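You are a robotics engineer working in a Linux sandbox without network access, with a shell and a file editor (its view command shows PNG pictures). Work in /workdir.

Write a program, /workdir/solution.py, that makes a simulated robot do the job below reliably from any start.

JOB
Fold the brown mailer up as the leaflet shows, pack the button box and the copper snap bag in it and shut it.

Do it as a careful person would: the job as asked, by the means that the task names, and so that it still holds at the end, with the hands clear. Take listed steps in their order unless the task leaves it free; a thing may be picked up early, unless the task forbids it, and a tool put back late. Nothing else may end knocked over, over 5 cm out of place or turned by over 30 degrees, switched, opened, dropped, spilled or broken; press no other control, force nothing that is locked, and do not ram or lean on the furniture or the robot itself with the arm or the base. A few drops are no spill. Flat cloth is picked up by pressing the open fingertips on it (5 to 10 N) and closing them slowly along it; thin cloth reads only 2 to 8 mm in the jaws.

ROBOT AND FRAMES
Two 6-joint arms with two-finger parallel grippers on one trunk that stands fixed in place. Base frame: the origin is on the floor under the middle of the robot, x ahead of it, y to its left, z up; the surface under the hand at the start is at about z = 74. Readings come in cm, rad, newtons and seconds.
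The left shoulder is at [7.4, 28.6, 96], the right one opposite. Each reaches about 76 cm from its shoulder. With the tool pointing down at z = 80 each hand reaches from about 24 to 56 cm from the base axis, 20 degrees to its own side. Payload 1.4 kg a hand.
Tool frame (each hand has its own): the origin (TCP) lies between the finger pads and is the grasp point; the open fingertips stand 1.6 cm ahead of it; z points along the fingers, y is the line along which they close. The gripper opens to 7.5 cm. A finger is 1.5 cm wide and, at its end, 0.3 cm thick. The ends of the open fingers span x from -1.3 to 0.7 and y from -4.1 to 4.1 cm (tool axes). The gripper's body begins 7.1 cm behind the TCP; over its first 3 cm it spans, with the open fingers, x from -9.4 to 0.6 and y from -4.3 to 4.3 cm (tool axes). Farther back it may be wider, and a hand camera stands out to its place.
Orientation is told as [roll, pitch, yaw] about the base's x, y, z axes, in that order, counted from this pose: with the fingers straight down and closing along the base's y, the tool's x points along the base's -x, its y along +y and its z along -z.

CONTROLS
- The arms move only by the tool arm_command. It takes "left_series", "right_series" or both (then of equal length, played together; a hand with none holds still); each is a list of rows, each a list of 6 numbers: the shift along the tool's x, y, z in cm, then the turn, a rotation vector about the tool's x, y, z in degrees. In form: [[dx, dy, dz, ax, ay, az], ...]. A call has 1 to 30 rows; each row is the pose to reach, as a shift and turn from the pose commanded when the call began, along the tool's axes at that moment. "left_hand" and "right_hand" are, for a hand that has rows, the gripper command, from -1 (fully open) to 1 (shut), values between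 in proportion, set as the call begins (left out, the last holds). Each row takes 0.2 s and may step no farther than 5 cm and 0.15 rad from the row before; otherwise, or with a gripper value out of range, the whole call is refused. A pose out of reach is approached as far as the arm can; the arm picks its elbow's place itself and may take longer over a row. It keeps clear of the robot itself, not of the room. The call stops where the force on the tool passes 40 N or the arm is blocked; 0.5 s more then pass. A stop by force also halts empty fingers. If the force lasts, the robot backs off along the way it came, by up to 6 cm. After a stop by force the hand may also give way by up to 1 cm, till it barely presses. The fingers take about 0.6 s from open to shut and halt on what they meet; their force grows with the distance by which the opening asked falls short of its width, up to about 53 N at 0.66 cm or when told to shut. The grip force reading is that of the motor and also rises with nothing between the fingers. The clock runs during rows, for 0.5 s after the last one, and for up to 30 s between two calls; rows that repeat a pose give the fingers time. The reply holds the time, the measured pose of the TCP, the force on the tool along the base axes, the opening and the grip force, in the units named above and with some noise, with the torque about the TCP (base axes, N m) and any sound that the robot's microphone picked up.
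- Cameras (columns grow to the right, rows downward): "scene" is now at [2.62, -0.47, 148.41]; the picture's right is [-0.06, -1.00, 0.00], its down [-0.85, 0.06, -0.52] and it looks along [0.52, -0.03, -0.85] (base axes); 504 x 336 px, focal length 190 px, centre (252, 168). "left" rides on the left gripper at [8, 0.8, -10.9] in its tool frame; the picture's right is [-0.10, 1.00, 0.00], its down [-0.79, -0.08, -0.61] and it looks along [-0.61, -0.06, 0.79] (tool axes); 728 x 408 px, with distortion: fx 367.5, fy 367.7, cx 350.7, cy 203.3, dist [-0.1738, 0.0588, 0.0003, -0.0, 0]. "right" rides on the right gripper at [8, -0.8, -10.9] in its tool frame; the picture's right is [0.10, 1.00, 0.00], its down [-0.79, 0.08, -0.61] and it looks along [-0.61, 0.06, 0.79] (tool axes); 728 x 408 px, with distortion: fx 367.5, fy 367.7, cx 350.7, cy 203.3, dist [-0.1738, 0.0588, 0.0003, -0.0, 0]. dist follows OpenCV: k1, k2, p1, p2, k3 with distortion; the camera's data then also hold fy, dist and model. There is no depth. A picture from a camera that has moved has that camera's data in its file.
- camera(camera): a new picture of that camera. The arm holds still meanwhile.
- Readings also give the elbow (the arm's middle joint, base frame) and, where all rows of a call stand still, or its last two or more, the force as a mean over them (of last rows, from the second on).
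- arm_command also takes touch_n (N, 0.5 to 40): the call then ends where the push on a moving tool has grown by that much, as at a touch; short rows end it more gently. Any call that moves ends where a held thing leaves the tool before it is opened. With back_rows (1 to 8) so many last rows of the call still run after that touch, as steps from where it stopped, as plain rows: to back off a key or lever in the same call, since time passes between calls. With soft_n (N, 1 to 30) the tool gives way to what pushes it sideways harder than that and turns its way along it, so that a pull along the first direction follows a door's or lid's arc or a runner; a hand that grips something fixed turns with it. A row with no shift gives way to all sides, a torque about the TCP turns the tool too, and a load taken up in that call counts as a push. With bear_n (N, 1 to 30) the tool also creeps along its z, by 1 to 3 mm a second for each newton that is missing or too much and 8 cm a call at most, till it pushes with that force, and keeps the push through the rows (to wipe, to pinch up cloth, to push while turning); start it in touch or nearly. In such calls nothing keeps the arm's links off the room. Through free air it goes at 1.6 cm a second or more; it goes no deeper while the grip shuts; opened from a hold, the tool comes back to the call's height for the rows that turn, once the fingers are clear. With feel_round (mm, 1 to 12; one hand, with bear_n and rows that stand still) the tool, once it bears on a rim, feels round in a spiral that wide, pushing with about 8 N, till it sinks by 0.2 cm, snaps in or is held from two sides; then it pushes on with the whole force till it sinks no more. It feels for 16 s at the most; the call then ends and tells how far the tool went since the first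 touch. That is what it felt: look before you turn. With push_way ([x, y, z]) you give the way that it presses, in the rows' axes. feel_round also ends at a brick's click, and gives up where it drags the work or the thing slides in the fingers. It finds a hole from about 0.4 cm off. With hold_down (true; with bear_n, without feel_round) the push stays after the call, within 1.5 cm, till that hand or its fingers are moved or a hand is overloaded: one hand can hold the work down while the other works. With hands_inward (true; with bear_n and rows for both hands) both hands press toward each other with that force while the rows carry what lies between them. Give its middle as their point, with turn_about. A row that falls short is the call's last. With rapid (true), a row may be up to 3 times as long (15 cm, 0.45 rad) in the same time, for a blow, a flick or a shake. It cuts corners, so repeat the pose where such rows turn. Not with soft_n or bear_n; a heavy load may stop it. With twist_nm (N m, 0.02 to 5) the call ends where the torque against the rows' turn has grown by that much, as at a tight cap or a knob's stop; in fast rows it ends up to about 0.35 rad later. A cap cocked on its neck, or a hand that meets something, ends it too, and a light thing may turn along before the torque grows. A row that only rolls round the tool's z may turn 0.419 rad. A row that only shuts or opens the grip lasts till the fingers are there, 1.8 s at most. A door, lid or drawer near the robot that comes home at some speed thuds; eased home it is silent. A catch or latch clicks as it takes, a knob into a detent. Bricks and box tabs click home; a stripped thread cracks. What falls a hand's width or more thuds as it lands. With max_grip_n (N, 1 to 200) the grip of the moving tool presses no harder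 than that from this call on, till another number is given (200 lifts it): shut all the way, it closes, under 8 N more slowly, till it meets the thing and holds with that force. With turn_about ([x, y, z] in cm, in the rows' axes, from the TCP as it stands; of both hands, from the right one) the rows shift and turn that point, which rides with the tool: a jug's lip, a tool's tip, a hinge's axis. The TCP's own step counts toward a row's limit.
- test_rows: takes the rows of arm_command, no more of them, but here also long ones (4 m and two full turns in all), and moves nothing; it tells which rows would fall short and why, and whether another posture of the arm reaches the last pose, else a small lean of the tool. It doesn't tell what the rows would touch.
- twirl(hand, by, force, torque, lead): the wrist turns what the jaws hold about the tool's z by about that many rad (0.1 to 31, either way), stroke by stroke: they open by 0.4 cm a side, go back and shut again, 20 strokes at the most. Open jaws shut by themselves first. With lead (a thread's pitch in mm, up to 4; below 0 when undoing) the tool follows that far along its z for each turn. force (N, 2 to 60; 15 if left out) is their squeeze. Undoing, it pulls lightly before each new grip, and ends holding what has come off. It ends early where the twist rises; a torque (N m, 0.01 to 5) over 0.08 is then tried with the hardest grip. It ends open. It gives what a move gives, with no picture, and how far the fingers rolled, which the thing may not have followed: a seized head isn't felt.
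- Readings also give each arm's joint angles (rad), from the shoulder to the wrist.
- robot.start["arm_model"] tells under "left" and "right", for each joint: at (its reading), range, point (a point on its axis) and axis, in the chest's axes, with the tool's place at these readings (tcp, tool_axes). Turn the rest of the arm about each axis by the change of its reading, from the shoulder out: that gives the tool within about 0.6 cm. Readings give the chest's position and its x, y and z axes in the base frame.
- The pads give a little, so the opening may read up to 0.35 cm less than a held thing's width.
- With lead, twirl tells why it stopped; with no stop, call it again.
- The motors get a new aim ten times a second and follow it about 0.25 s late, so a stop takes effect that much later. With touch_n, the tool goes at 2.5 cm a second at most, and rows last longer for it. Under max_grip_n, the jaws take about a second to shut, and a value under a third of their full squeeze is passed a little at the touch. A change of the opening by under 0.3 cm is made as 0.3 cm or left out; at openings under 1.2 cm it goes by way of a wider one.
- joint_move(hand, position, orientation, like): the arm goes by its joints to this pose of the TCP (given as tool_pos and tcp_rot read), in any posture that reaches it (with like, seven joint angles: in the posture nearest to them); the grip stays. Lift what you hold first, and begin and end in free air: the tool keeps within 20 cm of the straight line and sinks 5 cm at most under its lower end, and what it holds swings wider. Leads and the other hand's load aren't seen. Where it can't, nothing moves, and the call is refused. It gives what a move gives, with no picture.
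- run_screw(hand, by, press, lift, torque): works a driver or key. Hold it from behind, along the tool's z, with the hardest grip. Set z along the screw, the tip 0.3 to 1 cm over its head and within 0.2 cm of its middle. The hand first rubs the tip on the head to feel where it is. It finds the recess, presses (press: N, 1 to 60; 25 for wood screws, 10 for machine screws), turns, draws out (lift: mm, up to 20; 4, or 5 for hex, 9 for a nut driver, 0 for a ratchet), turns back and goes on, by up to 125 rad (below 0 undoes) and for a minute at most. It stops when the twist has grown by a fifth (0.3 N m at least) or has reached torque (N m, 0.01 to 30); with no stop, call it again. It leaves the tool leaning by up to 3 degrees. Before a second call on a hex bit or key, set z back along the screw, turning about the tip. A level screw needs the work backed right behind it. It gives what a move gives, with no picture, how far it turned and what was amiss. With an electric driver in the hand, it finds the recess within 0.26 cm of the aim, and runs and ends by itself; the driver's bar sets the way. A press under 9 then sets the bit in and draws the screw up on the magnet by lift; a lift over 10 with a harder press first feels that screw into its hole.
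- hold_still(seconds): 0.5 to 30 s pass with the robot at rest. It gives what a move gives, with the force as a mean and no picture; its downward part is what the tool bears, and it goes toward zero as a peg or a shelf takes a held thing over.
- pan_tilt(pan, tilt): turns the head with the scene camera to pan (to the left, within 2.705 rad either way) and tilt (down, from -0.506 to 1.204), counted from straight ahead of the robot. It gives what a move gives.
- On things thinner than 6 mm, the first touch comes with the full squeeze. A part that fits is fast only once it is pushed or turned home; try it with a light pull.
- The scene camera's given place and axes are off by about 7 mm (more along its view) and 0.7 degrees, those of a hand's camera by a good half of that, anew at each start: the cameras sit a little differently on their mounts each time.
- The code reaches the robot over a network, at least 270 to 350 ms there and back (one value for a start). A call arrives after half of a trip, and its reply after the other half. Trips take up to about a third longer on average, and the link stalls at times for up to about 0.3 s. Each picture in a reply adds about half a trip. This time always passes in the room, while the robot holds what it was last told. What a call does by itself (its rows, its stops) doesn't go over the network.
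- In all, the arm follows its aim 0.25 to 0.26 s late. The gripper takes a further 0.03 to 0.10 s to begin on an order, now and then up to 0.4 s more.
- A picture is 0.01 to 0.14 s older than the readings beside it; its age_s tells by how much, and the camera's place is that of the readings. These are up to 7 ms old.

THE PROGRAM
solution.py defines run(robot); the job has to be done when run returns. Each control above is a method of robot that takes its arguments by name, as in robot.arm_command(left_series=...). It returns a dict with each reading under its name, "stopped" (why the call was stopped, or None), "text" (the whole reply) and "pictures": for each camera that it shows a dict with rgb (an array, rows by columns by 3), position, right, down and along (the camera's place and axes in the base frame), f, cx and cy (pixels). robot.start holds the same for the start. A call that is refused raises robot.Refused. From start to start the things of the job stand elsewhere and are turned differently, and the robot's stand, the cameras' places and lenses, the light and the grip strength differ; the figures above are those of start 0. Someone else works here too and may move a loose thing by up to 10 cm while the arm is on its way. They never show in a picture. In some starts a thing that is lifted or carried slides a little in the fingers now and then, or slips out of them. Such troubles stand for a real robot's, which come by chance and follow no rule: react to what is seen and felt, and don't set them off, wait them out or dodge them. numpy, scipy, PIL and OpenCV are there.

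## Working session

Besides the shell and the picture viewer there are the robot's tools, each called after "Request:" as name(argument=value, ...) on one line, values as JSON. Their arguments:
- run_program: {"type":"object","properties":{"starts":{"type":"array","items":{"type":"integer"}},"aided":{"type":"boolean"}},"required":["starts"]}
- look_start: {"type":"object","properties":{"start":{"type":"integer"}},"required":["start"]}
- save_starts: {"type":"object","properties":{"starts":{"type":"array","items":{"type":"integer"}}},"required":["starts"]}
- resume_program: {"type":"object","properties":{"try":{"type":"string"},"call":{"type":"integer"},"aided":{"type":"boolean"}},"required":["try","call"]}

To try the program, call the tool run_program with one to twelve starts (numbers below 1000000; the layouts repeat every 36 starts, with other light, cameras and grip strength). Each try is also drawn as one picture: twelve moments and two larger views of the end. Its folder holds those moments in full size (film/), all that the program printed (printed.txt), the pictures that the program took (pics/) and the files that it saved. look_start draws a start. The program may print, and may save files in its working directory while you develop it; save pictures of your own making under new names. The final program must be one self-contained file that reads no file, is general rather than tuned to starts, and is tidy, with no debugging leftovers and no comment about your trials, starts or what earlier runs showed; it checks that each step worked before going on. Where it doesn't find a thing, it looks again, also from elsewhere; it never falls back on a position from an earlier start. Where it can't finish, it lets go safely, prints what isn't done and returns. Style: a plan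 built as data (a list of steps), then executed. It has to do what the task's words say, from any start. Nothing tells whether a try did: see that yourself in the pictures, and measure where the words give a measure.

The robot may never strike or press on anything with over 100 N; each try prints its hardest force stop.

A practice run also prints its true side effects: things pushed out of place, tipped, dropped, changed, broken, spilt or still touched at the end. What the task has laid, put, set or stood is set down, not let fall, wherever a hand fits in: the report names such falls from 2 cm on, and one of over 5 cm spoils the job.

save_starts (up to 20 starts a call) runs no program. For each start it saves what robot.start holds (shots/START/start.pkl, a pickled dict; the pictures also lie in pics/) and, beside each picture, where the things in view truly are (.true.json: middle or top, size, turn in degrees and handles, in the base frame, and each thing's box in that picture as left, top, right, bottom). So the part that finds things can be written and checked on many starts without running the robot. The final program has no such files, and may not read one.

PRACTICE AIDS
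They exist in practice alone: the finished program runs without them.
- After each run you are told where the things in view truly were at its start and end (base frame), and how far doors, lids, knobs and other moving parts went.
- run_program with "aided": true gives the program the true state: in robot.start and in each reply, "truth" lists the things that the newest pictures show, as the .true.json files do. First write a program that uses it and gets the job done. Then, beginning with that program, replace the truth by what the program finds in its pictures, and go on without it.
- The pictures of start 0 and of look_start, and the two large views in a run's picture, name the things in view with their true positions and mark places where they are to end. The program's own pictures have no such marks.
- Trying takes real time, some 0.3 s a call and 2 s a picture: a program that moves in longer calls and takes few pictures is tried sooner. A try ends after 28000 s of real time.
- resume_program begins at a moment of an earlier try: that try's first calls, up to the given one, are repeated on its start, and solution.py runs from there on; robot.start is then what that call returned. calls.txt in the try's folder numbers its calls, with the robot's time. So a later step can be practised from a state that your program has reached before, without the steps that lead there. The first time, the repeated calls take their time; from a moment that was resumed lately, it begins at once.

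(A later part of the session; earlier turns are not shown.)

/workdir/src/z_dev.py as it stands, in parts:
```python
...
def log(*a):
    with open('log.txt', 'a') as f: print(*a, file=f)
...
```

Request:
run_program(starts=[0,24,3,12], aided=true)

```text
start 0: the program ran to its end; ended at 163 s after 82 calls; force stops 1, the hardest at 40 N; side effects: order box front is still touched; picture: runs/086_start0/film.png
truly, at the start (base frame, cm): brown mailer middle [50.9, -8.9, 74.1], turned 96.0 degrees; button box middle [39.8, -39.4, 74.9], turned 35.0 degrees; brown mailer inside top [50.5, -9.0, 74.3], turned 96.0 degrees; copper snap bag middle [42.7, 19.9, 74.9], turned -64.0 degrees; brown mailer left lid wing middle [35.8, -20.6, 74.1], turned to 0.0 degrees (shut 90.0, open 0.0); brown mailer left back ear middle [44.0, -20.5, 74.1], turned to 0.0 degrees (shut 90.0, open 0.0); brown mailer right lid wing middle [33.6, -0.8, 74.1], turned to 0.0 degrees (shut 90.0, open 0.0); brown mailer lid middle [34.7, -10.7, 74.1], turned to -0.0 degrees (shut 90.0, open 0.0); brown mailer left inner wall middle [52.9, -27.4, 74.1], turned to -0.0 degrees (shut 90.0, open 0.0); brown mailer tuck flap middle [27.1, -11.5, 74.1], turned to -0.0 degrees (shut 90.0, open 0.0); brown mailer left wall top middle [52.5, -24.1, 74.1], turned to -0.0 degrees (shut 90.0, open 0.0); brown mailer left outer wall middle [52.2, -20.7, 74.1], turned to -0.0 degrees (shut 90.0, open 0.0); brown mailer back wall middle [42.7, -9.8, 74.1], turned to -0.0 degrees (shut 90.0, open 0.0); brown mailer right back ear middle [41.7, 0.9, 74.1], turned to 0.0 degrees (shut 90.0, open 0.0); brown mailer right wall top middle [49.2, 6.3, 74.1], turned to -0.0 degrees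 (shut 90.0, open 0.0); brown mailer right inner wall middle [48.8, 9.6, 74.1], turned to -0.0 degrees (shut 90.0, open 0.0)
truly, at the end (base frame, cm): brown mailer middle [46.2, 5.4, 74.2], turned -180.0 degrees; button box middle [39.8, -39.4, 74.9], turned 35.0 degrees; brown mailer inside top [46.2, 5.0, 74.3], turned -180.0 degrees; copper snap bag middle [53.1, 34.2, 75.1]; brown mailer front wall middle [46.2, 13.5, 74.6], turned to 8.4 degrees (shut 90.0, open 0.0); brown mailer right front ear middle [35.4, 13.4, 74.6], turned to 0.7 degrees (shut 90.0, open 0.0); brown mailer right outer wall middle [34.3, 5.3, 74.2], turned to 0.1 degrees (shut 90.0, open 0.0); brown mailer left front ear middle [56.9, 13.5, 74.6], turned to 0.2 degrees (shut 90.0, open 0.0); brown mailer right wall top middle [31.0, 5.3, 74.2], turned to 0.1 degrees (shut 90.0, open 0.0); brown mailer back wall middle [46.3, -2.8, 74.2], turned to -0.4 degrees (shut 90.0, open 0.0); brown mailer left outer wall middle [58.1, 5.5, 74.2], turned to 0.1 degrees (shut 90.0, open 0.0); brown mailer right inner wall middle [27.7, 5.3, 74.2], turned to 0.0 degrees (shut 90.0, open 0.0); brown mailer right back ear middle [35.5, -2.7, 74.2], turned to 0.3 degrees (shut 90.0, open 0.0); brown mailer left wall top middle [61.5, 5.5, 74.2], turned to -0.1 degrees (shut 90.0, open 0.0); brown mailer left back ear middle [57.0, -2.6, 74.2], turned to 0.3 degrees (shut 90.0, open 0.0); brown mailer left inner wall middle [64.8, 5.5, 74.2], turned to -0.1 degrees (shut 90.0, open 0.0)
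truly, parts that move: brown mailer left lid wing turns from 90 (shut) to 0 (open) degrees: 0 at the start, 0 to 0.3 on the way, 0.3 at the end; brown mailer left back ear turns from 90 (shut) to 0 (open) degrees: 0 at the start, 0 to 0.3 on the way, 0.3 at the end; brown mailer right lid wing turns from 90 (shut) to 0 (open) degrees: 0 at the start, 0 to 0.7 on the way, 0.7 at the end; brown mailer lid turns from 90 (shut) to 0 (open) degrees: -0 at the start, -0 to 0.1 on the way, 0 at the end; brown mailer left inner wall turns from 90 (shut) to 0 (open) degrees: -0 at the start, -0.1 to -0 on the way, -0.1 at the end; brown mailer tuck flap turns from 90 (shut) to 0 (open) degrees: -0 at the start, -0 to 47 on the way, 20.1 at the end; brown mailer left wall top turns from 90 (shut) to 0 (open) degrees: -0 at the start, -0.1 to 0.1 on the way, -0.1 at the end; brown mailer left outer wall turns from 90 (shut) to 0 (open) degrees: -0 at the start, -0.1 to 0.3 on the way, 0.1 at the end
[20] edge 33 far 74 M 51.6,-9.3,96.1 G 0.7,-0.4,0.1
Stopped: joint_move was refused: it found no way there; nothing moved.  Not done: fold the front and back walls up; fold the left ears in; fold the right ears in; roll the right wall in; roll the left wall in; pack the button box; pack the copper snap bag; shut the lid; press the lid home.
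last: [71] lift tuck flap: 20 moved -0.4,-0.9,1.0  t=163

start 24: the program ran to its end; ended at 174 s after 92 calls; force stops 2, the hardest at 40 N; side effects: none; picture: runs/086_start24/film.png
truly, at the start (base frame, cm): brown mailer middle [45.8, -5.1, 74.1], turned -87.0 degrees; button box middle [59.3, -34.9, 74.9], turned 127.0 degrees; brown mailer inside top [46.2, -5.1, 74.3], turned -87.0 degrees; copper snap bag middle [69.8, 17.9, 74.9], turned -75.0 degrees; knurled mast rod middle [41.5, -61.0, 81.0], turned -90.0 degrees; plain mast rod middle [41.5, -66.5, 81.0], turned -90.0 degrees; peg block middle [41.5, -66.0, 75.2], turned -90.0 degrees; teal thread cone middle [51.5, -59.2, 79.6], turned 120.0 degrees; black thumb nut middle [41.5, -71.5, 76.1], turned -90.0 degrees; orange thread cone middle [51.5, -68.5, 79.6], turned -20.0 degrees; purple thread cone middle [61.0, -59.2, 79.6], turned 50.0 degrees; yellow thread cone middle [61.0, -68.5, 79.6], turned -90.0 degrees; brown mailer left inner wall middle [44.8, 13.4, 74.1], turned to -0.0 degrees (shut 90.0, open 0.0); brown mailer right inner wall middle [46.7, -23.7, 74.1], turned to -0.0 degrees (shut 90.0, open 0.0); brown mailer left wall top middle [45.0, 10.2, 74.1], turned to -0.0 degrees (shut 90.0, open 0.0); brown mailer right wall top middle [46.6, -20.4, 74.1], turned to -0.0 degrees (shut 90.0, open 0.0)
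truly, at the end (base frame, cm): brown mailer middle [45.7, -7.8, 74.2], turned 1.0 degrees; button box middle [59.3, -34.9, 74.9], turned 127.0 degrees; brown mailer inside top [45.7, -7.4, 74.3], turned 1.0 degrees; copper snap bag middle [69.8, 17.9, 74.9], turned -75.0 degrees; brown mailer left front ear middle [35.0, -16.0, 74.2], turned to 0.0 degrees (shut 90.0, open 0.0); brown mailer left outer wall middle [33.8, -8.0, 74.2], turned to 0.0 degrees (shut 90.0, open 0.0); brown mailer left wall top middle [30.4, -8.0, 74.2], turned to -0.1 degrees (shut 90.0, open 0.0); brown mailer left lid wing middle [35.6, 8.3, 74.2], turned to 0.7 degrees (shut 90.0, open 0.0); brown mailer left inner wall middle [27.1, -8.0, 74.1], turned to -0.0 degrees (shut 90.0, open 0.0); brown mailer front wall middle [45.8, -16.0, 74.2], turned to 0.1 degrees (shut 90.0, open 0.0); brown mailer tuck flap middle [45.4, 16.1, 74.2], turned to 0.2 degrees (shut 90.0, open 0.0); brown mailer lid middle [45.5, 8.4, 74.2], turned to 0.0 degrees (shut 90.0, open 0.0); brown mailer left back ear middle [34.8, 0.1, 74.2], turned to 0.8 degrees (shut 90.0, open 0.0); brown mailer back wall middle [45.6, 0.4, 74.2], turned to -0.1 degrees (shut 90.0, open 0.0); brown mailer right front ear middle [56.5, -15.8, 74.2], turned to 0.3 degrees (shut 90.0, open 0.0); brown mailer right lid wing middle [55.4, 8.5, 74.2], turned to 0.8 degrees (shut 90.0, open 0.0)
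truly, parts that move: brown mailer left inner wall turns from 90 (shut) to 0 (open) degrees: -0 at the start, -0 to -0 on the way, -0 at the end; brown mailer right inner wall turns from 90 (shut) to 0 (open) degrees: -0 at the start, -0 to -0 on the way, 0 at the end; brown mailer left wall top turns from 90 (shut) to 0 (open) degrees: -0 at the start, -0.1 to 0.1 on the way, -0.1 at the end; brown mailer right wall top turns from 90 (shut) to 0 (open) degrees: -0 at the start, -0 to 0.2 on the way, 0.1 at the end; brown mailer left front ear turns from 90 (shut) to 0 (open) degrees: -0 at the start, -0 to -0 on the way, 0 at the end; brown mailer right front ear turns from 90 (shut) to 0 (open) degrees: -0 at the start, -0.1 to 0.3 on the way, 0.3 at the end; brown mailer right outer wall turns from 90 (shut) to 0 (open) degrees: -0 at the start, -0.1 to 0.6 on the way, 0 at the end; brown mailer front wall turns from 90 (shut) to 0 (open) degrees: 0 at the start, 0 to 0.1 on the way, 0.1 at the end
[20] edge 34 far 77 M 45.0,-5.4,-87.2 G -0.8,-0.3,-0.2
Stopped: could not lift the tuck flap.  Not done: fold the front and back walls up; fold the left ears in; fold the right ears in; roll the right wall in; roll the left wall in; pack the button box; pack the copper snap bag; shut the lid; press the lid home.
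last: [92] lay blank sideways:  moved -1.2,-2.1,0.8  t=173

start 3: the program ran to its end; ended at 347 s after 158 calls; force stops 1, the hardest at 40 N; side effects: none; picture: runs/086_start3/film.png
truly, at the start (base frame, cm): brown mailer middle [30.9, 4.5, 74.1], turned -61.0 degrees; button box middle [43.1, -25.6, 74.9], turned 154.0 degrees; brown mailer inside top [31.3, 4.7, 74.3], turned -61.0 degrees; copper snap bag middle [36.8, 31.6, 74.9], turned 73.0 degrees; brown mailer right front ear middle [29.2, -8.8, 74.1], turned to -0.0 degrees (shut 90.0, open 0.0); brown mailer left back ear middle [32.7, 17.8, 74.1], turned to 0.0 degrees (shut 90.0, open 0.0); brown mailer left lid wing middle [40.2, 21.1, 74.1], turned to 0.0 degrees (shut 90.0, open 0.0); brown mailer right wall top middle [38.4, -8.8, 74.1], turned to -0.0 degrees (shut 90.0, open 0.0); brown mailer right outer wall middle [36.8, -5.9, 74.1], turned to -0.0 degrees (shut 90.0, open 0.0); brown mailer back wall middle [38.1, 8.5, 74.1], turned to -0.0 degrees (shut 90.0, open 0.0); brown mailer right inner wall middle [40.0, -11.7, 74.1], turned to -0.0 degrees (shut 90.0, open 0.0); brown mailer lid middle [45.1, 12.5, 74.1], turned to -0.0 degrees (shut 90.0, open 0.0); brown mailer left outer wall middle [25.1, 14.9, 74.1], turned to -0.0 degrees (shut 90.0, open 0.0); brown mailer left wall top middle [23.4, 17.8, 74.1], turned to -0.0 degrees (shut 90.0, open 0.0); brown mailer front wall middle [23.8, 0.5, 74.1], turned to 0.0 degrees (shut 90.0, open 0.0); brown mailer left inner wall middle [21.8, 20.7, 74.1], turned to -0.0 degrees (shut 90.0, open 0.0)
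truly, at the end (base frame, cm): brown mailer middle [39.3, -1.0, 74.2], turned -13.0 degrees; button box middle [54.4, -28.0, 74.9], turned -176.0 degrees; brown mailer inside top [39.4, -0.6, 74.3], turned -13.0 degrees; copper snap bag middle [41.7, 39.5, 74.9]; brown mailer front wall middle [37.6, -8.8, 75.1], turned to 19.1 degrees (shut 90.0, open 0.0); brown mailer left lid wing middle [33.2, 17.0, 74.2], turned to 0.3 degrees (shut 90.0, open 0.0); brown mailer tuck flap middle [44.5, 22.1, 75.0], turned to 19.0 degrees (shut 90.0, open 0.0); brown mailer left front ear middle [27.1, -6.4, 75.1], turned to 0.4 degrees (shut 90.0, open 0.0); brown mailer lid middle [42.9, 14.8, 74.2], turned to -0.0 degrees (shut 90.0, open 0.0); brown mailer left back ear middle [30.6, 9.2, 74.2], turned to 0.4 degrees (shut 90.0, open 0.0); brown mailer right front ear middle [48.1, -11.1, 75.1], turned to 0.2 degrees (shut 90.0, open 0.0); brown mailer back wall middle [41.1, 7.0, 74.2], turned to -0.0 degrees (shut 90.0, open 0.0); brown mailer left outer wall middle [27.7, 1.6, 74.2], turned to 0.0 degrees (shut 90.0, open 0.0); brown mailer left wall top middle [24.4, 2.3, 74.2], turned to 0.0 degrees (shut 90.0, open 0.0); brown mailer right lid wing middle [52.6, 12.6, 74.2], turned to 0.2 degrees (shut 90.0, open 0.0); brown mailer right outer wall middle [50.9, -3.7, 74.2], turned to -0.0 degrees (shut 90.0, open 0.0)
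truly, parts that move: brown mailer right front ear turns from 90 (shut) to 0 (open) degrees: -0 at the start, -0 to 0.2 on the way, 0.2 at the end; brown mailer left back ear turns from 90 (shut) to 0 (open) degrees: 0 at the start, 0 to 0.4 on the way, 0.4 at the end; brown mailer left lid wing turns from 90 (shut) to 0 (open) degrees: 0 at the start, 0 to 0.3 on the way, 0.3 at the end; brown mailer right wall top turns from 90 (shut) to 0 (open) degrees: -0 at the start, -0 to 0.1 on the way, 0 at the end; brown mailer right outer wall turns from 90 (shut) to 0 (open) degrees: -0 at the start, -0.1 to 0.3 on the way, -0 at the end; brown mailer back wall turns from 90 (shut) to 0 (open) degrees: -0 at the start, -0.2 to 1.5 on the way, -0 at the end; brown mailer right inner wall turns from 90 (shut) to 0 (open) degrees: -0 at the start, -0 to -0 on the way, -0 at the end; brown mailer lid turns from 90 (shut) to 0 (open) degrees: -0 at the start, -0.2 to 0.7 on the way, -0 at the end
[20] edge 21 far 64 M 30.1,4.6,-61.0 G -0.8,0.1,-0.0
Stopped: could not lay the blank sideways.  Not done: fold the front and back walls up; fold the left ears in; fold the right ears in; roll the right wall in; roll the left wall in; pack the button box; pack the copper snap bag; shut the lid; press the lid home.
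last: [158] lay blank sideways:  moved -0.7,5.1,-13.0  t=346

start 12: the program ran to its end; ended at 350 s after 164 calls; force stops 1, the hardest at 40 N; side effects: order box on the floor; picture: runs/086_start12/film.png
truly, at the start (base frame, cm): brown mailer middle [46.1, -0.3, 74.1], turned 101.0 degrees; button box middle [53.2, -28.8, 74.9], turned 8.0 degrees; brown mailer inside top [45.8, -0.4, 74.3], turned 101.0 degrees; copper snap bag middle [34.0, 31.4, 74.9], turned 3.0 degrees; knurled mast rod middle [31.5, -46.0, 81.0], turned -90.0 degrees; plain mast rod middle [31.5, -51.5, 81.0], turned -90.0 degrees; peg block middle [31.5, -51.0, 75.2], turned -90.0 degrees; black thumb nut middle [31.5, -56.5, 76.1], turned -90.0 degrees; brown mailer right back ear middle [36.1, 8.6, 74.1], turned to 0.0 degrees (shut 90.0, open 0.0); teal thread cone middle [41.5, -44.2, 79.6], turned 120.0 degrees; brown mailer right lid wing middle [28.3, 6.2, 74.1], turned to 0.0 degrees (shut 90.0, open 0.0); orange thread cone middle [41.5, -53.5, 79.6], turned -20.0 degrees; brown mailer right wall top middle [43.1, 14.7, 74.1], turned to -0.0 degrees (shut 90.0, open 0.0); brown mailer right outer wall middle [43.8, 11.3, 74.1], turned to -0.0 degrees (shut 90.0, open 0.0); brown mailer right inner wall middle [42.5, 17.9, 74.1], turned to -0.0 degrees (shut 90.0, open 0.0); brown mailer back wall middle [38.1, -1.9, 74.1], turned to -0.0 degrees (shut 90.0, open 0.0)
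truly, at the end (base frame, cm): button box middle [52.3, -33.7, 74.9], turned 18.0 degrees; copper snap bag middle [40.6, 39.3, 74.9]; knurled mast rod middle [31.5, -46.0, 81.0], turned -90.0 degrees; teal thread cone middle [41.5, -44.2, 79.6], turned 120.0 degrees; purple thread cone middle [51.0, -44.2, 79.6], turned 50.0 degrees; plain mast rod middle [31.5, -51.5, 81.0], turned -90.0 degrees; peg block middle [31.5, -51.0, 75.2], turned -90.0 degrees; orange thread cone middle [41.5, -53.5, 79.6], turned -20.0 degrees; black thumb nut middle [31.5, -56.5, 76.1], turned -90.0 degrees; yellow thread cone middle [51.0, -53.5, 79.6], turned -90.0 degrees
truly, parts that move: brown mailer right back ear turns from 90 (shut) to 0 (open) degrees: 0 at the start, -22 to 0.8 on the way, -9.9 at the end; brown mailer right lid wing turns from 90 (shut) to 0 (open) degrees: 0 at the start, 0 to 0.6 on the way, 0 at the end; brown mailer right wall top turns from 90 (shut) to 0 (open) degrees: -0 at the start, -0.6 to 0.2 on the way, -0.6 at the end; brown mailer right outer wall turns from 90 (shut) to 0 (open) degrees: -0 at the start, -7.7 to 0.9 on the way, 0.4 at the end; brown mailer right inner wall turns from 90 (shut) to 0 (open) degrees: -0 at the start, -0.7 to -0 on the way, -0.7 at the end; brown mailer back wall turns from 90 (shut) to 0 (open) degrees: -0 at the start, -0.1 to 145.7 on the way, 80.1 at the end; brown mailer left lid wing turns from 90 (shut) to 0 (open) degrees: 0 at the start, -0.1 to 0.5 on the way, -0.1 at the end; brown mailer left back ear turns from 90 (shut) to 0 (open) degrees: 0 at the start, -22 to 0.3 on the way, -9.5 at the end
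[20] edge 23 far 68 M 45.5,-0.0,101.8 G -0.6,0.3,0.8
Stopped: could not turn the box to face the robot.  Not done: fold the left ears in; fold the right ears in; roll the right wall in; roll the left wall in; pack the button box; pack the copper snap bag; shut the lid; press the lid home.
last: [164] turn box to face robot:  moved 16.4,-10.0,-12.2  t=350
```

```bash
cd /workdir; for s in 0 24 3 12; do echo == $s; cut -c1-130 runs/086_start$s/steps.txt; done
```

```text
== 0
[31] move copper snap bag o:   
[40] lay blank sideways:  moved -0.8,0.9,0.5 
[49] lay blank sideways:  moved -0.4,1.0,-0.9 
[60] lift tuck flap: 0 moved -0.2,-0.6,1.0 
[71] lift tuck flap: 20 moved -0.4,-0.9,1.0 
== 24
[29] lay blank sideways:  moved -0.8,-0.7,-3.3 
[38] lay blank sideways:  moved -2.2,-1.6,-7.2 
[49] lift tuck flap: 0 moved -0.1,-0.2,-0.0 
[60] lift tuck flap: 0 moved 0.0,-0.2,1.0 
[71] lift tuck flap: 1 moved 0.1,-0.6,0.0 stopped in row 1 (left hand): the force on the tool passed its limit at 40 N (the readin
[83] lift tuck flap: 0 moved -0.0,-1.6,0.0 stopped in row 5 (left hand): the force on the tool passed its limit at 40 N (the readi
[92] lay blank sideways:  moved -1.2,-2.1,0.8 
== 3
[31] move button box out of:   
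[42] move copper snap bag o:   
[51] lay blank sideways:  moved -2.3,0.7,-5.0 
[63] lift tuck flap: 18 moved -0.1,-0.4,0.0 
[74] lift front wall: 0 moved 0.0,-0.1,0.0 
[86] lift front wall: 18 moved -0.1,0.2,0.0 
[101] fold front and back wa: 18 0 0 18 moved 0.0,1.1,0.0 stopped in row 9 (right hand): the force on the tool passed its limit at
[122] fold front and back wa: 19 0 0 19 moved 0.2,6.9,-4.0 
[131] lay blank sideways:  moved -1.9,7.3,-10.0 
[140] lay blank sideways:  moved -1.4,6.3,-11.0 
[149] lay blank sideways:  moved -1.0,5.7,-12.0 
[158] lay blank sideways:  moved -0.7,5.1,-13.0 
== 12
[35] move copper snap bag o:   
[44] lay blank sideways:  moved 0.1,2.1,-4.7 
[53] lay blank sideways:  moved 0.6,1.0,-6.2 
[64] lift tuck flap: 9 moved -0.1,-0.0,-0.0 
[75] lift tuck flap: 26 moved -0.1,-0.4,1.0 
[86] lift front wall: 0 moved -0.0,0.3,-0.0 stopped in row 1 (left hand): the force on the tool passed its limit at 40 N (the read
[98] lift front wall: 16 moved -0.0,0.3,-0.0 
[119] fold front and back wa: 88 86 -0 21 moved 0.3,0.5,3.0 
[132] turn box to face robot:  moved 14.3,17.1,-44.2 
[144] turn box to face robot:  moved 16.4,-10.0,-12.2 
[151] turn box to face robot:  moved -0.0,-0.0,-0.0 a pose was out of reach
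[164] turn box to face robot:  moved 16.4,-10.0,-12.2 
```

```bash
cd /workdir && f(){ awk -v a=$2 -v b=$3 '$1+0>=a && $1+0<=b' runs/$1/log.txt | grep -v hold_still | cut -c1-${4:-170}; echo; }; f 086_start0 50 82 200; f 086_start24 39 78 150
```

```text
50 109 r10 1.9,24.2,1.1 g7.5 F5 |  
51 111 r6 2.5,23.8,0.1 g7.5 F17 |  
52 112 r3 2.8,23.8,0.4 g5.7 F16 | tu=2 
53 115 r10 3.1,24.5,4.0 g5.0 F11 | tu=0 M=45.4,5.1,179.0 
54 117 r3 2.3,23.4,3.5 g7.4 F4 | M=45.5,5.4,179.0 
55 120 r9 1.9,22.2,7.5 g7.4 F2 | M=45.6,5.6,-180.0 
56 123 l10 14.3,-13.5,25.9 g0.0 F3 r10 14.9,23.1,27.1 g0.0 F4 |  
61 129 r11 2.1,24.1,1.1 g7.5 F7 |  
62 131 r6 2.6,23.6,0.1 g7.5 F17 |  
63 133 r3 2.8,23.8,0.4 g5.7 F17 | tu=2 Rwi=1 M=45.6,5.7,-180.0 
64 136 r10 3.4,24.5,4.0 g5.1 F12 | tu=47 M=45.6,5.8,-180.0 
65 137 r3 2.0,23.5,3.4 g7.4 F4 | tu=20 M=45.8,6.1,-179.0 
66 140 r9 2.0,22.3,7.7 g7.5 F8 | M=46.0,6.5,-179.0 
67 143 l10 14.3,-13.2,25.9 g0.0 F4 r10 15.4,23.6,27.2 g0.0 F6 |  
72 149 l11 2.1,-8.8,1.0 g7.4 F1 |  
73 151 l6 3.1,-8.2,-0.2 g7.4 F17 |  
74 153 l3 3.2,-8.3,0.2 g6.3 F16 | M=46.1,6.4,-178.0 
75 155 l11 2.5,-8.8,3.8 g5.6 F3 | fr=11 Rfrea=1 M=46.9,5.0,-180.0 stopped in row 9 (left hand): the force on the tool passed i
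76 156 l1 1.9,-7.0,2.2 g5.6 F3 |   row 1 (row 1: joint 4 at its end (1 is at the shoulder); short by 2.0 cm
77 158 l3 2.1,-7.7,2.9 g7.4 F4 | fr=8 
78 159 l7 2.1,-7.8,2.9 g7.4 F3 |   row 1 (row 1: joint 4 at its end (1 is at the shoulder); short by 2.5 cm
79 161 l7 2.4,-7.8,2.7 g7.4 F3 |   row 1 (row 1: joint 4 at its end (1 is at the shoulder); short by 2.9 cm
80 162 l3 2.2,-7.5,2.9 g7.4 F3 |  
81 163 l7 2.1,-7.8,2.9 g7.4 F4 |   row 1 (row 1: joint 4 at its end (1 is at the shoulder); short by 3.1 cm

39 81 l11 -1.8,24.1,1.0 g7.5 F7 |  
40 83 l6 -2.5,23.6,-0.3 g7.5 F13 |  
41 84 l3 -2.7,23.8,-0.0 g5.7 F14 | tu=1 Rou=1 
42 87 l10 -2.9,24.3,3.3 g5.0 F12 | tu=0 Rou=0 M=43.7,-7.5,-7.0 
43 89 l3 -2.9,23.8,3.4 g7.5 F12 | M=43.6,-7.5,-7.0 
44 91 l9 -1.9,22.1,7.4 g7.5 F5 |  
45 94 l11 -16.4,23.4,27.1 g0.0 F5 r11 -10.6,-12.7,26.4 g0.0 F3 |  
50 100 l11 -1.7,24.3,1.0 g7.5 F9 |  
51 102 l6 -2.6,23.8,-0.3 g7.5 F15 |  
52 104 l3 -2.7,23.8,-0.1 g5.7 F14 | tu=1 Lwi=1 Rwi=1 M=43.6,-7.4,-7.0 
53 107 l10 -3.0,24.4,3.3 g5.0 F13 | tu=0 Rwi=0 M=43.6,-7.6,-7.0 
54 108 l3 -2.9,23.9,3.5 g7.5 F9 | M=43.6,-7.7,-6.0 
55 111 l9 -1.7,22.2,7.5 g7.5 F6 |  
56 114 l11 -16.4,23.7,27.1 g0.0 F3 r11 -10.6,-12.5,26.3 g0.0 F3 |  
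61 120 l11 -1.9,24.2,0.8 g7.5 F6 |  
62 122 l6 -2.5,23.7,-0.3 g7.5 F16 |  
63 123 l3 -2.7,23.7,0.3 g6.0 F1 | tu=1 Lbaea=1 Rwi=1 M=43.6,-7.9,-6.0 stopped in row 1 (left hand): the force on the tool passed i
64 124 l1 -2.6,23.7,0.0 g6.0 F4 |  
65 126 l3 -2.7,23.9,0.1 g7.5 F4 | M=43.6,-8.3,-6.0 
66 128 l7 -3.4,24.2,10.3 g7.5 F5 |  
67 131 l10 -16.2,24.2,26.7 g0.3 F2 r10 -10.9,-12.1,26.2 g0.0 F1 |  
72 137 l11 -1.7,24.0,1.0 g7.5 F8 |  
73 139 l6 -2.7,23.5,-0.4 g7.5 F16 |  
74 141 l3 -2.8,23.6,-0.1 g5.8 F15 | tu=2 M=43.5,-8.4,-6.0 
75 143 l10 -2.7,24.5,1.5 g5.1 F7 | tu=0 M=43.5,-9.4,-6.0 stopped in row 5 (left hand): the force on the tool passed i
76 144 l1 -2.5,23.8,0.9 g5.1 F6 |  
77 146 l3 -2.5,24.3,1.3 g7.1 F3 | M=43.3,-9.8,-6.0 
78 148 l7 -3.2,22.1,10.8 g7.1 F3 | M=43.3,-9.9,-6.0 
```

```bash
cd /workdir && cat > lg.sh <<'E'
#!/bin/sh
awk -v a=$2 -v b=$3 '$1+0>=a && $1+0<=b' /workdir/runs/$1*/log.txt | grep -v "hold_still | *$" | cut -c1-${4:-150}; echo
E
chmod +x lg.sh; ./lg.sh 086_start3 64 70; ./lg.sh 086_start3 87 127; ./lg.sh 086_start12 120 140
```

```text
64 128 r13 -1.6,-8.8,1.2 g7.5 F2 |  
65 130 r6 -2.5,-8.5,-0.0 g7.5 F17 |  
66 132 r3 -2.7,-8.3,0.2 g6.3 F16 | M=35.7,-5.8,-5.0 
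67 134 r10 -2.8,-9.0,4.0 g5.5 F12 | M=35.8,-5.6,-5.0 
68 136 r3 -2.8,-8.3,3.6 g7.5 F7 | M=35.7,-5.6,-5.0 
69 138 r9 -2.0,-6.9,7.2 g7.5 F7 |  
70 142 l13 -5.8,23.7,25.9 g0.0 F2 r13 -4.0,-13.0,27.2 g0.0 F2 |  

87 170 l12 1.8,4.5,5.5 g0.0 F3 |  
88 173 l10 1.2,2.3,-0.3 g0.0 F15 |  
89 177 r13 -1.9,-13.1,5.9 g0.0 F1 |  
90 179 r9 -1.3,-10.5,0.2 g0.0 F3 | M=35.6,-5.2,-5.0 stopped in row 9 (right hand): the force on the tool passed 
91 181 l4 4.4,-0.1,9.5 g0.0 F4 |  
92 183 l3 4.5,-0.0,8.9 g2.0 F2 |  
93 185 l7 3.3,6.5,14.9 g2.0 F3 |  
94 186 r1 -2.2,-10.7,0.4 g0.0 F3 |  
95 187 r3 -2.2,-10.3,1.2 g2.0 F1 | ba=1 M=35.7,-4.3,-5.0 
96 190 r7 -3.1,-15.7,8.6 g2.0 F2 | ba=0 
97 194 l17 -7.7,26.5,27.8 g0.0 F2 r17 -3.8,-15.4,26.8 g0.0 F2 |  
102 200 l12 3.4,4.2,12.4 g0.0 F3 |  
103 203 l10 1.8,1.9,0.2 g0.0 F5 |  
104 206 r10 -1.9,-13.5,6.2 g0.0 F4 |  
105 208 r9 -1.6,-10.1,-0.1 g0.0 F3 |  
106 211 r9 -2.1,-2.4,2.1 g0.0 F5 | fr=29 ba=2 M=36.8,2.4,-9.0 
107 213 r3 -3.0,-2.8,0.1 g0.0 F12 | fr=20 ba=0 M=36.8,2.6,-9.0 
108 217 l20 3.5,21.4,4.2 g0.0 F9 | fr=21 ba=1 li=1 tu=19 M=36.5,1.3,-10.0 
109 224 l28 2.2,0.5,25.1 g0.0 F4 |  
111 232 l14 3.0,20.4,8.2 g0.0 F6 |  
112 238 l25 2.7,-0.8,4.7 g0.0 F3 |  
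114 249 l2 0.1,0.4,1.1 g0.0 F2 r2 -3.0,-2.9,0.1 g0.0 F21 |  
116 259 l4 3.1,-0.8,10.0 g0.0 F4 r4 -2.4,-2.0,1.9 g0.0 F1 | fr=20 M=37.1,2.2,-8.0 
117 263 l13 1.9,13.5,14.3 g0.0 F3 r13 -2.1,-14.1,9.8 g0.0 F2 | fr=19 ba=0 li=0 M=37.0,2.5,-9.0 
118 267 l16 -6.5,25.6,28.2 g0.0 F4 r16 -4.1,-16.1,26.8 g0.0 F3 |  
123 273 l12 -4.3,21.0,2.9 g0.0 F2 r12 16.6,-7.9,1.7 g0.0 F3 |  
124 276 l12 -0.6,16.4,1.2 g0.0 F2 r12 14.6,-6.8,-0.0 g0.0 F10 | M=37.4,1.5,-10.0 
125 280 l15 -3.5,6.6,2.2 g0.0 F2 r15 14.9,-7.8,0.1 g0.0 F12 |  
126 283 l7 -6.8,21.0,7.2 g0.0 F2 r7 15.2,-7.7,4.9 g0.0 F3 |  
127 286 l12 -6.7,26.1,28.8 g0.0 F2 r12 -8.5,-11.9,26.9 g0.0 F3 |  

120 275 r22 2.4,-6.1,8.0 g3.0 F5 | fr=87 ba=139 li=3 tu=-24 M=36.1,3.1,178.0 
121 276 r4 3.4,-7.4,4.5 g3.0 F9 | ba=142 li=14 tu=-75 Lou=2 Lbaea=-14 Lfrea=-6 Rou=-1 Rbaea=-14 Rfrea=-9 M=33.7,-2.2,177.0 
122 282 r3 4.2,-5.9,4.0 g0.3 F5 | fr=86 ba=143 li=12 tu=-108 Lou=1 Lbaea=-17 Lfrea=-5 Rou=-8 Rbaea=-17 M=33.8,-1.5,178.0 
123 290 r30 -1.6,7.8,3.6 g0.3 F7 | ba=128 li=0 tu=-113 Lbaea=-10 Lfrea=-1 Rou=0 Rbaea=-10 Rfrea=-2 M=51.8,-3.6,-94.0 
124 291 r1 -1.7,8.6,3.5 g0.3 F7 | ba=126 li=-1 Lfrea=0 M=52.4,-3.4,-91.0 
125 292 r1 4.3,-4.9,3.4 g0.3 F4 | tu=-114 Rfrea=-1 
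126 293 r2 4.3,-5.0,3.3 g3.0 F2 | fr=92 ba=116 li=1 tu=-84 Lfrea=-2 M=54.5,-3.3,-90.0 
127 294 r3 4.9,-5.7,10.2 g3.0 F4 | fr=91 ba=95 tu=-68 Rfrea=-3 M=55.6,-3.6,-90.0 
128 297 l10 -18.6,-12.4,25.5 g0.0 F2 r10 18.1,-12.6,26.4 g0.2 F5 | fr=86 ba=80 li=-1 tu=-69 Rou=-1 Rto=-1 Rfrea=-6 M=45.8,-22.2,-134.0 box=52.2,-33.3,
132 300 hold_still | Rou=0 
133 303 r8 4.2,-4.5,7.9 g3.0 F2 | fr=88 ba=85 li=1 Lfrea=0 Rin=-1 M=39.0,-16.3,-131.0 
134 304 r4 4.1,-5.3,2.7 g3.0 F3 | fr=109 Rfrea=-4 M=38.9,-16.5,-138.0 
135 306 r3 4.5,-5.6,2.8 g0.0 F2 | fr=98 Rfrea=-6 M=37.2,-14.6,-139.0 
136 310 r16 -7.1,-18.2,3.0 g0.0 F6 | fr=88 ba=80 M=24.2,-3.2,-93.0 
137 311 r1 4.2,-5.5,2.7 g0.0 F1 | M=30.3,-13.9,-102.0  thud thud
138 313 r2 4.3,-5.6,2.7 g3.0 F5 |  
139 314 r3 4.6,-5.8,10.2 g3.0 F2 |  
140 317 l10 -18.6,-12.5,25.5 g0.0 F2 r10 17.8,-12.5,26.5 g0.0 F3 |  
```

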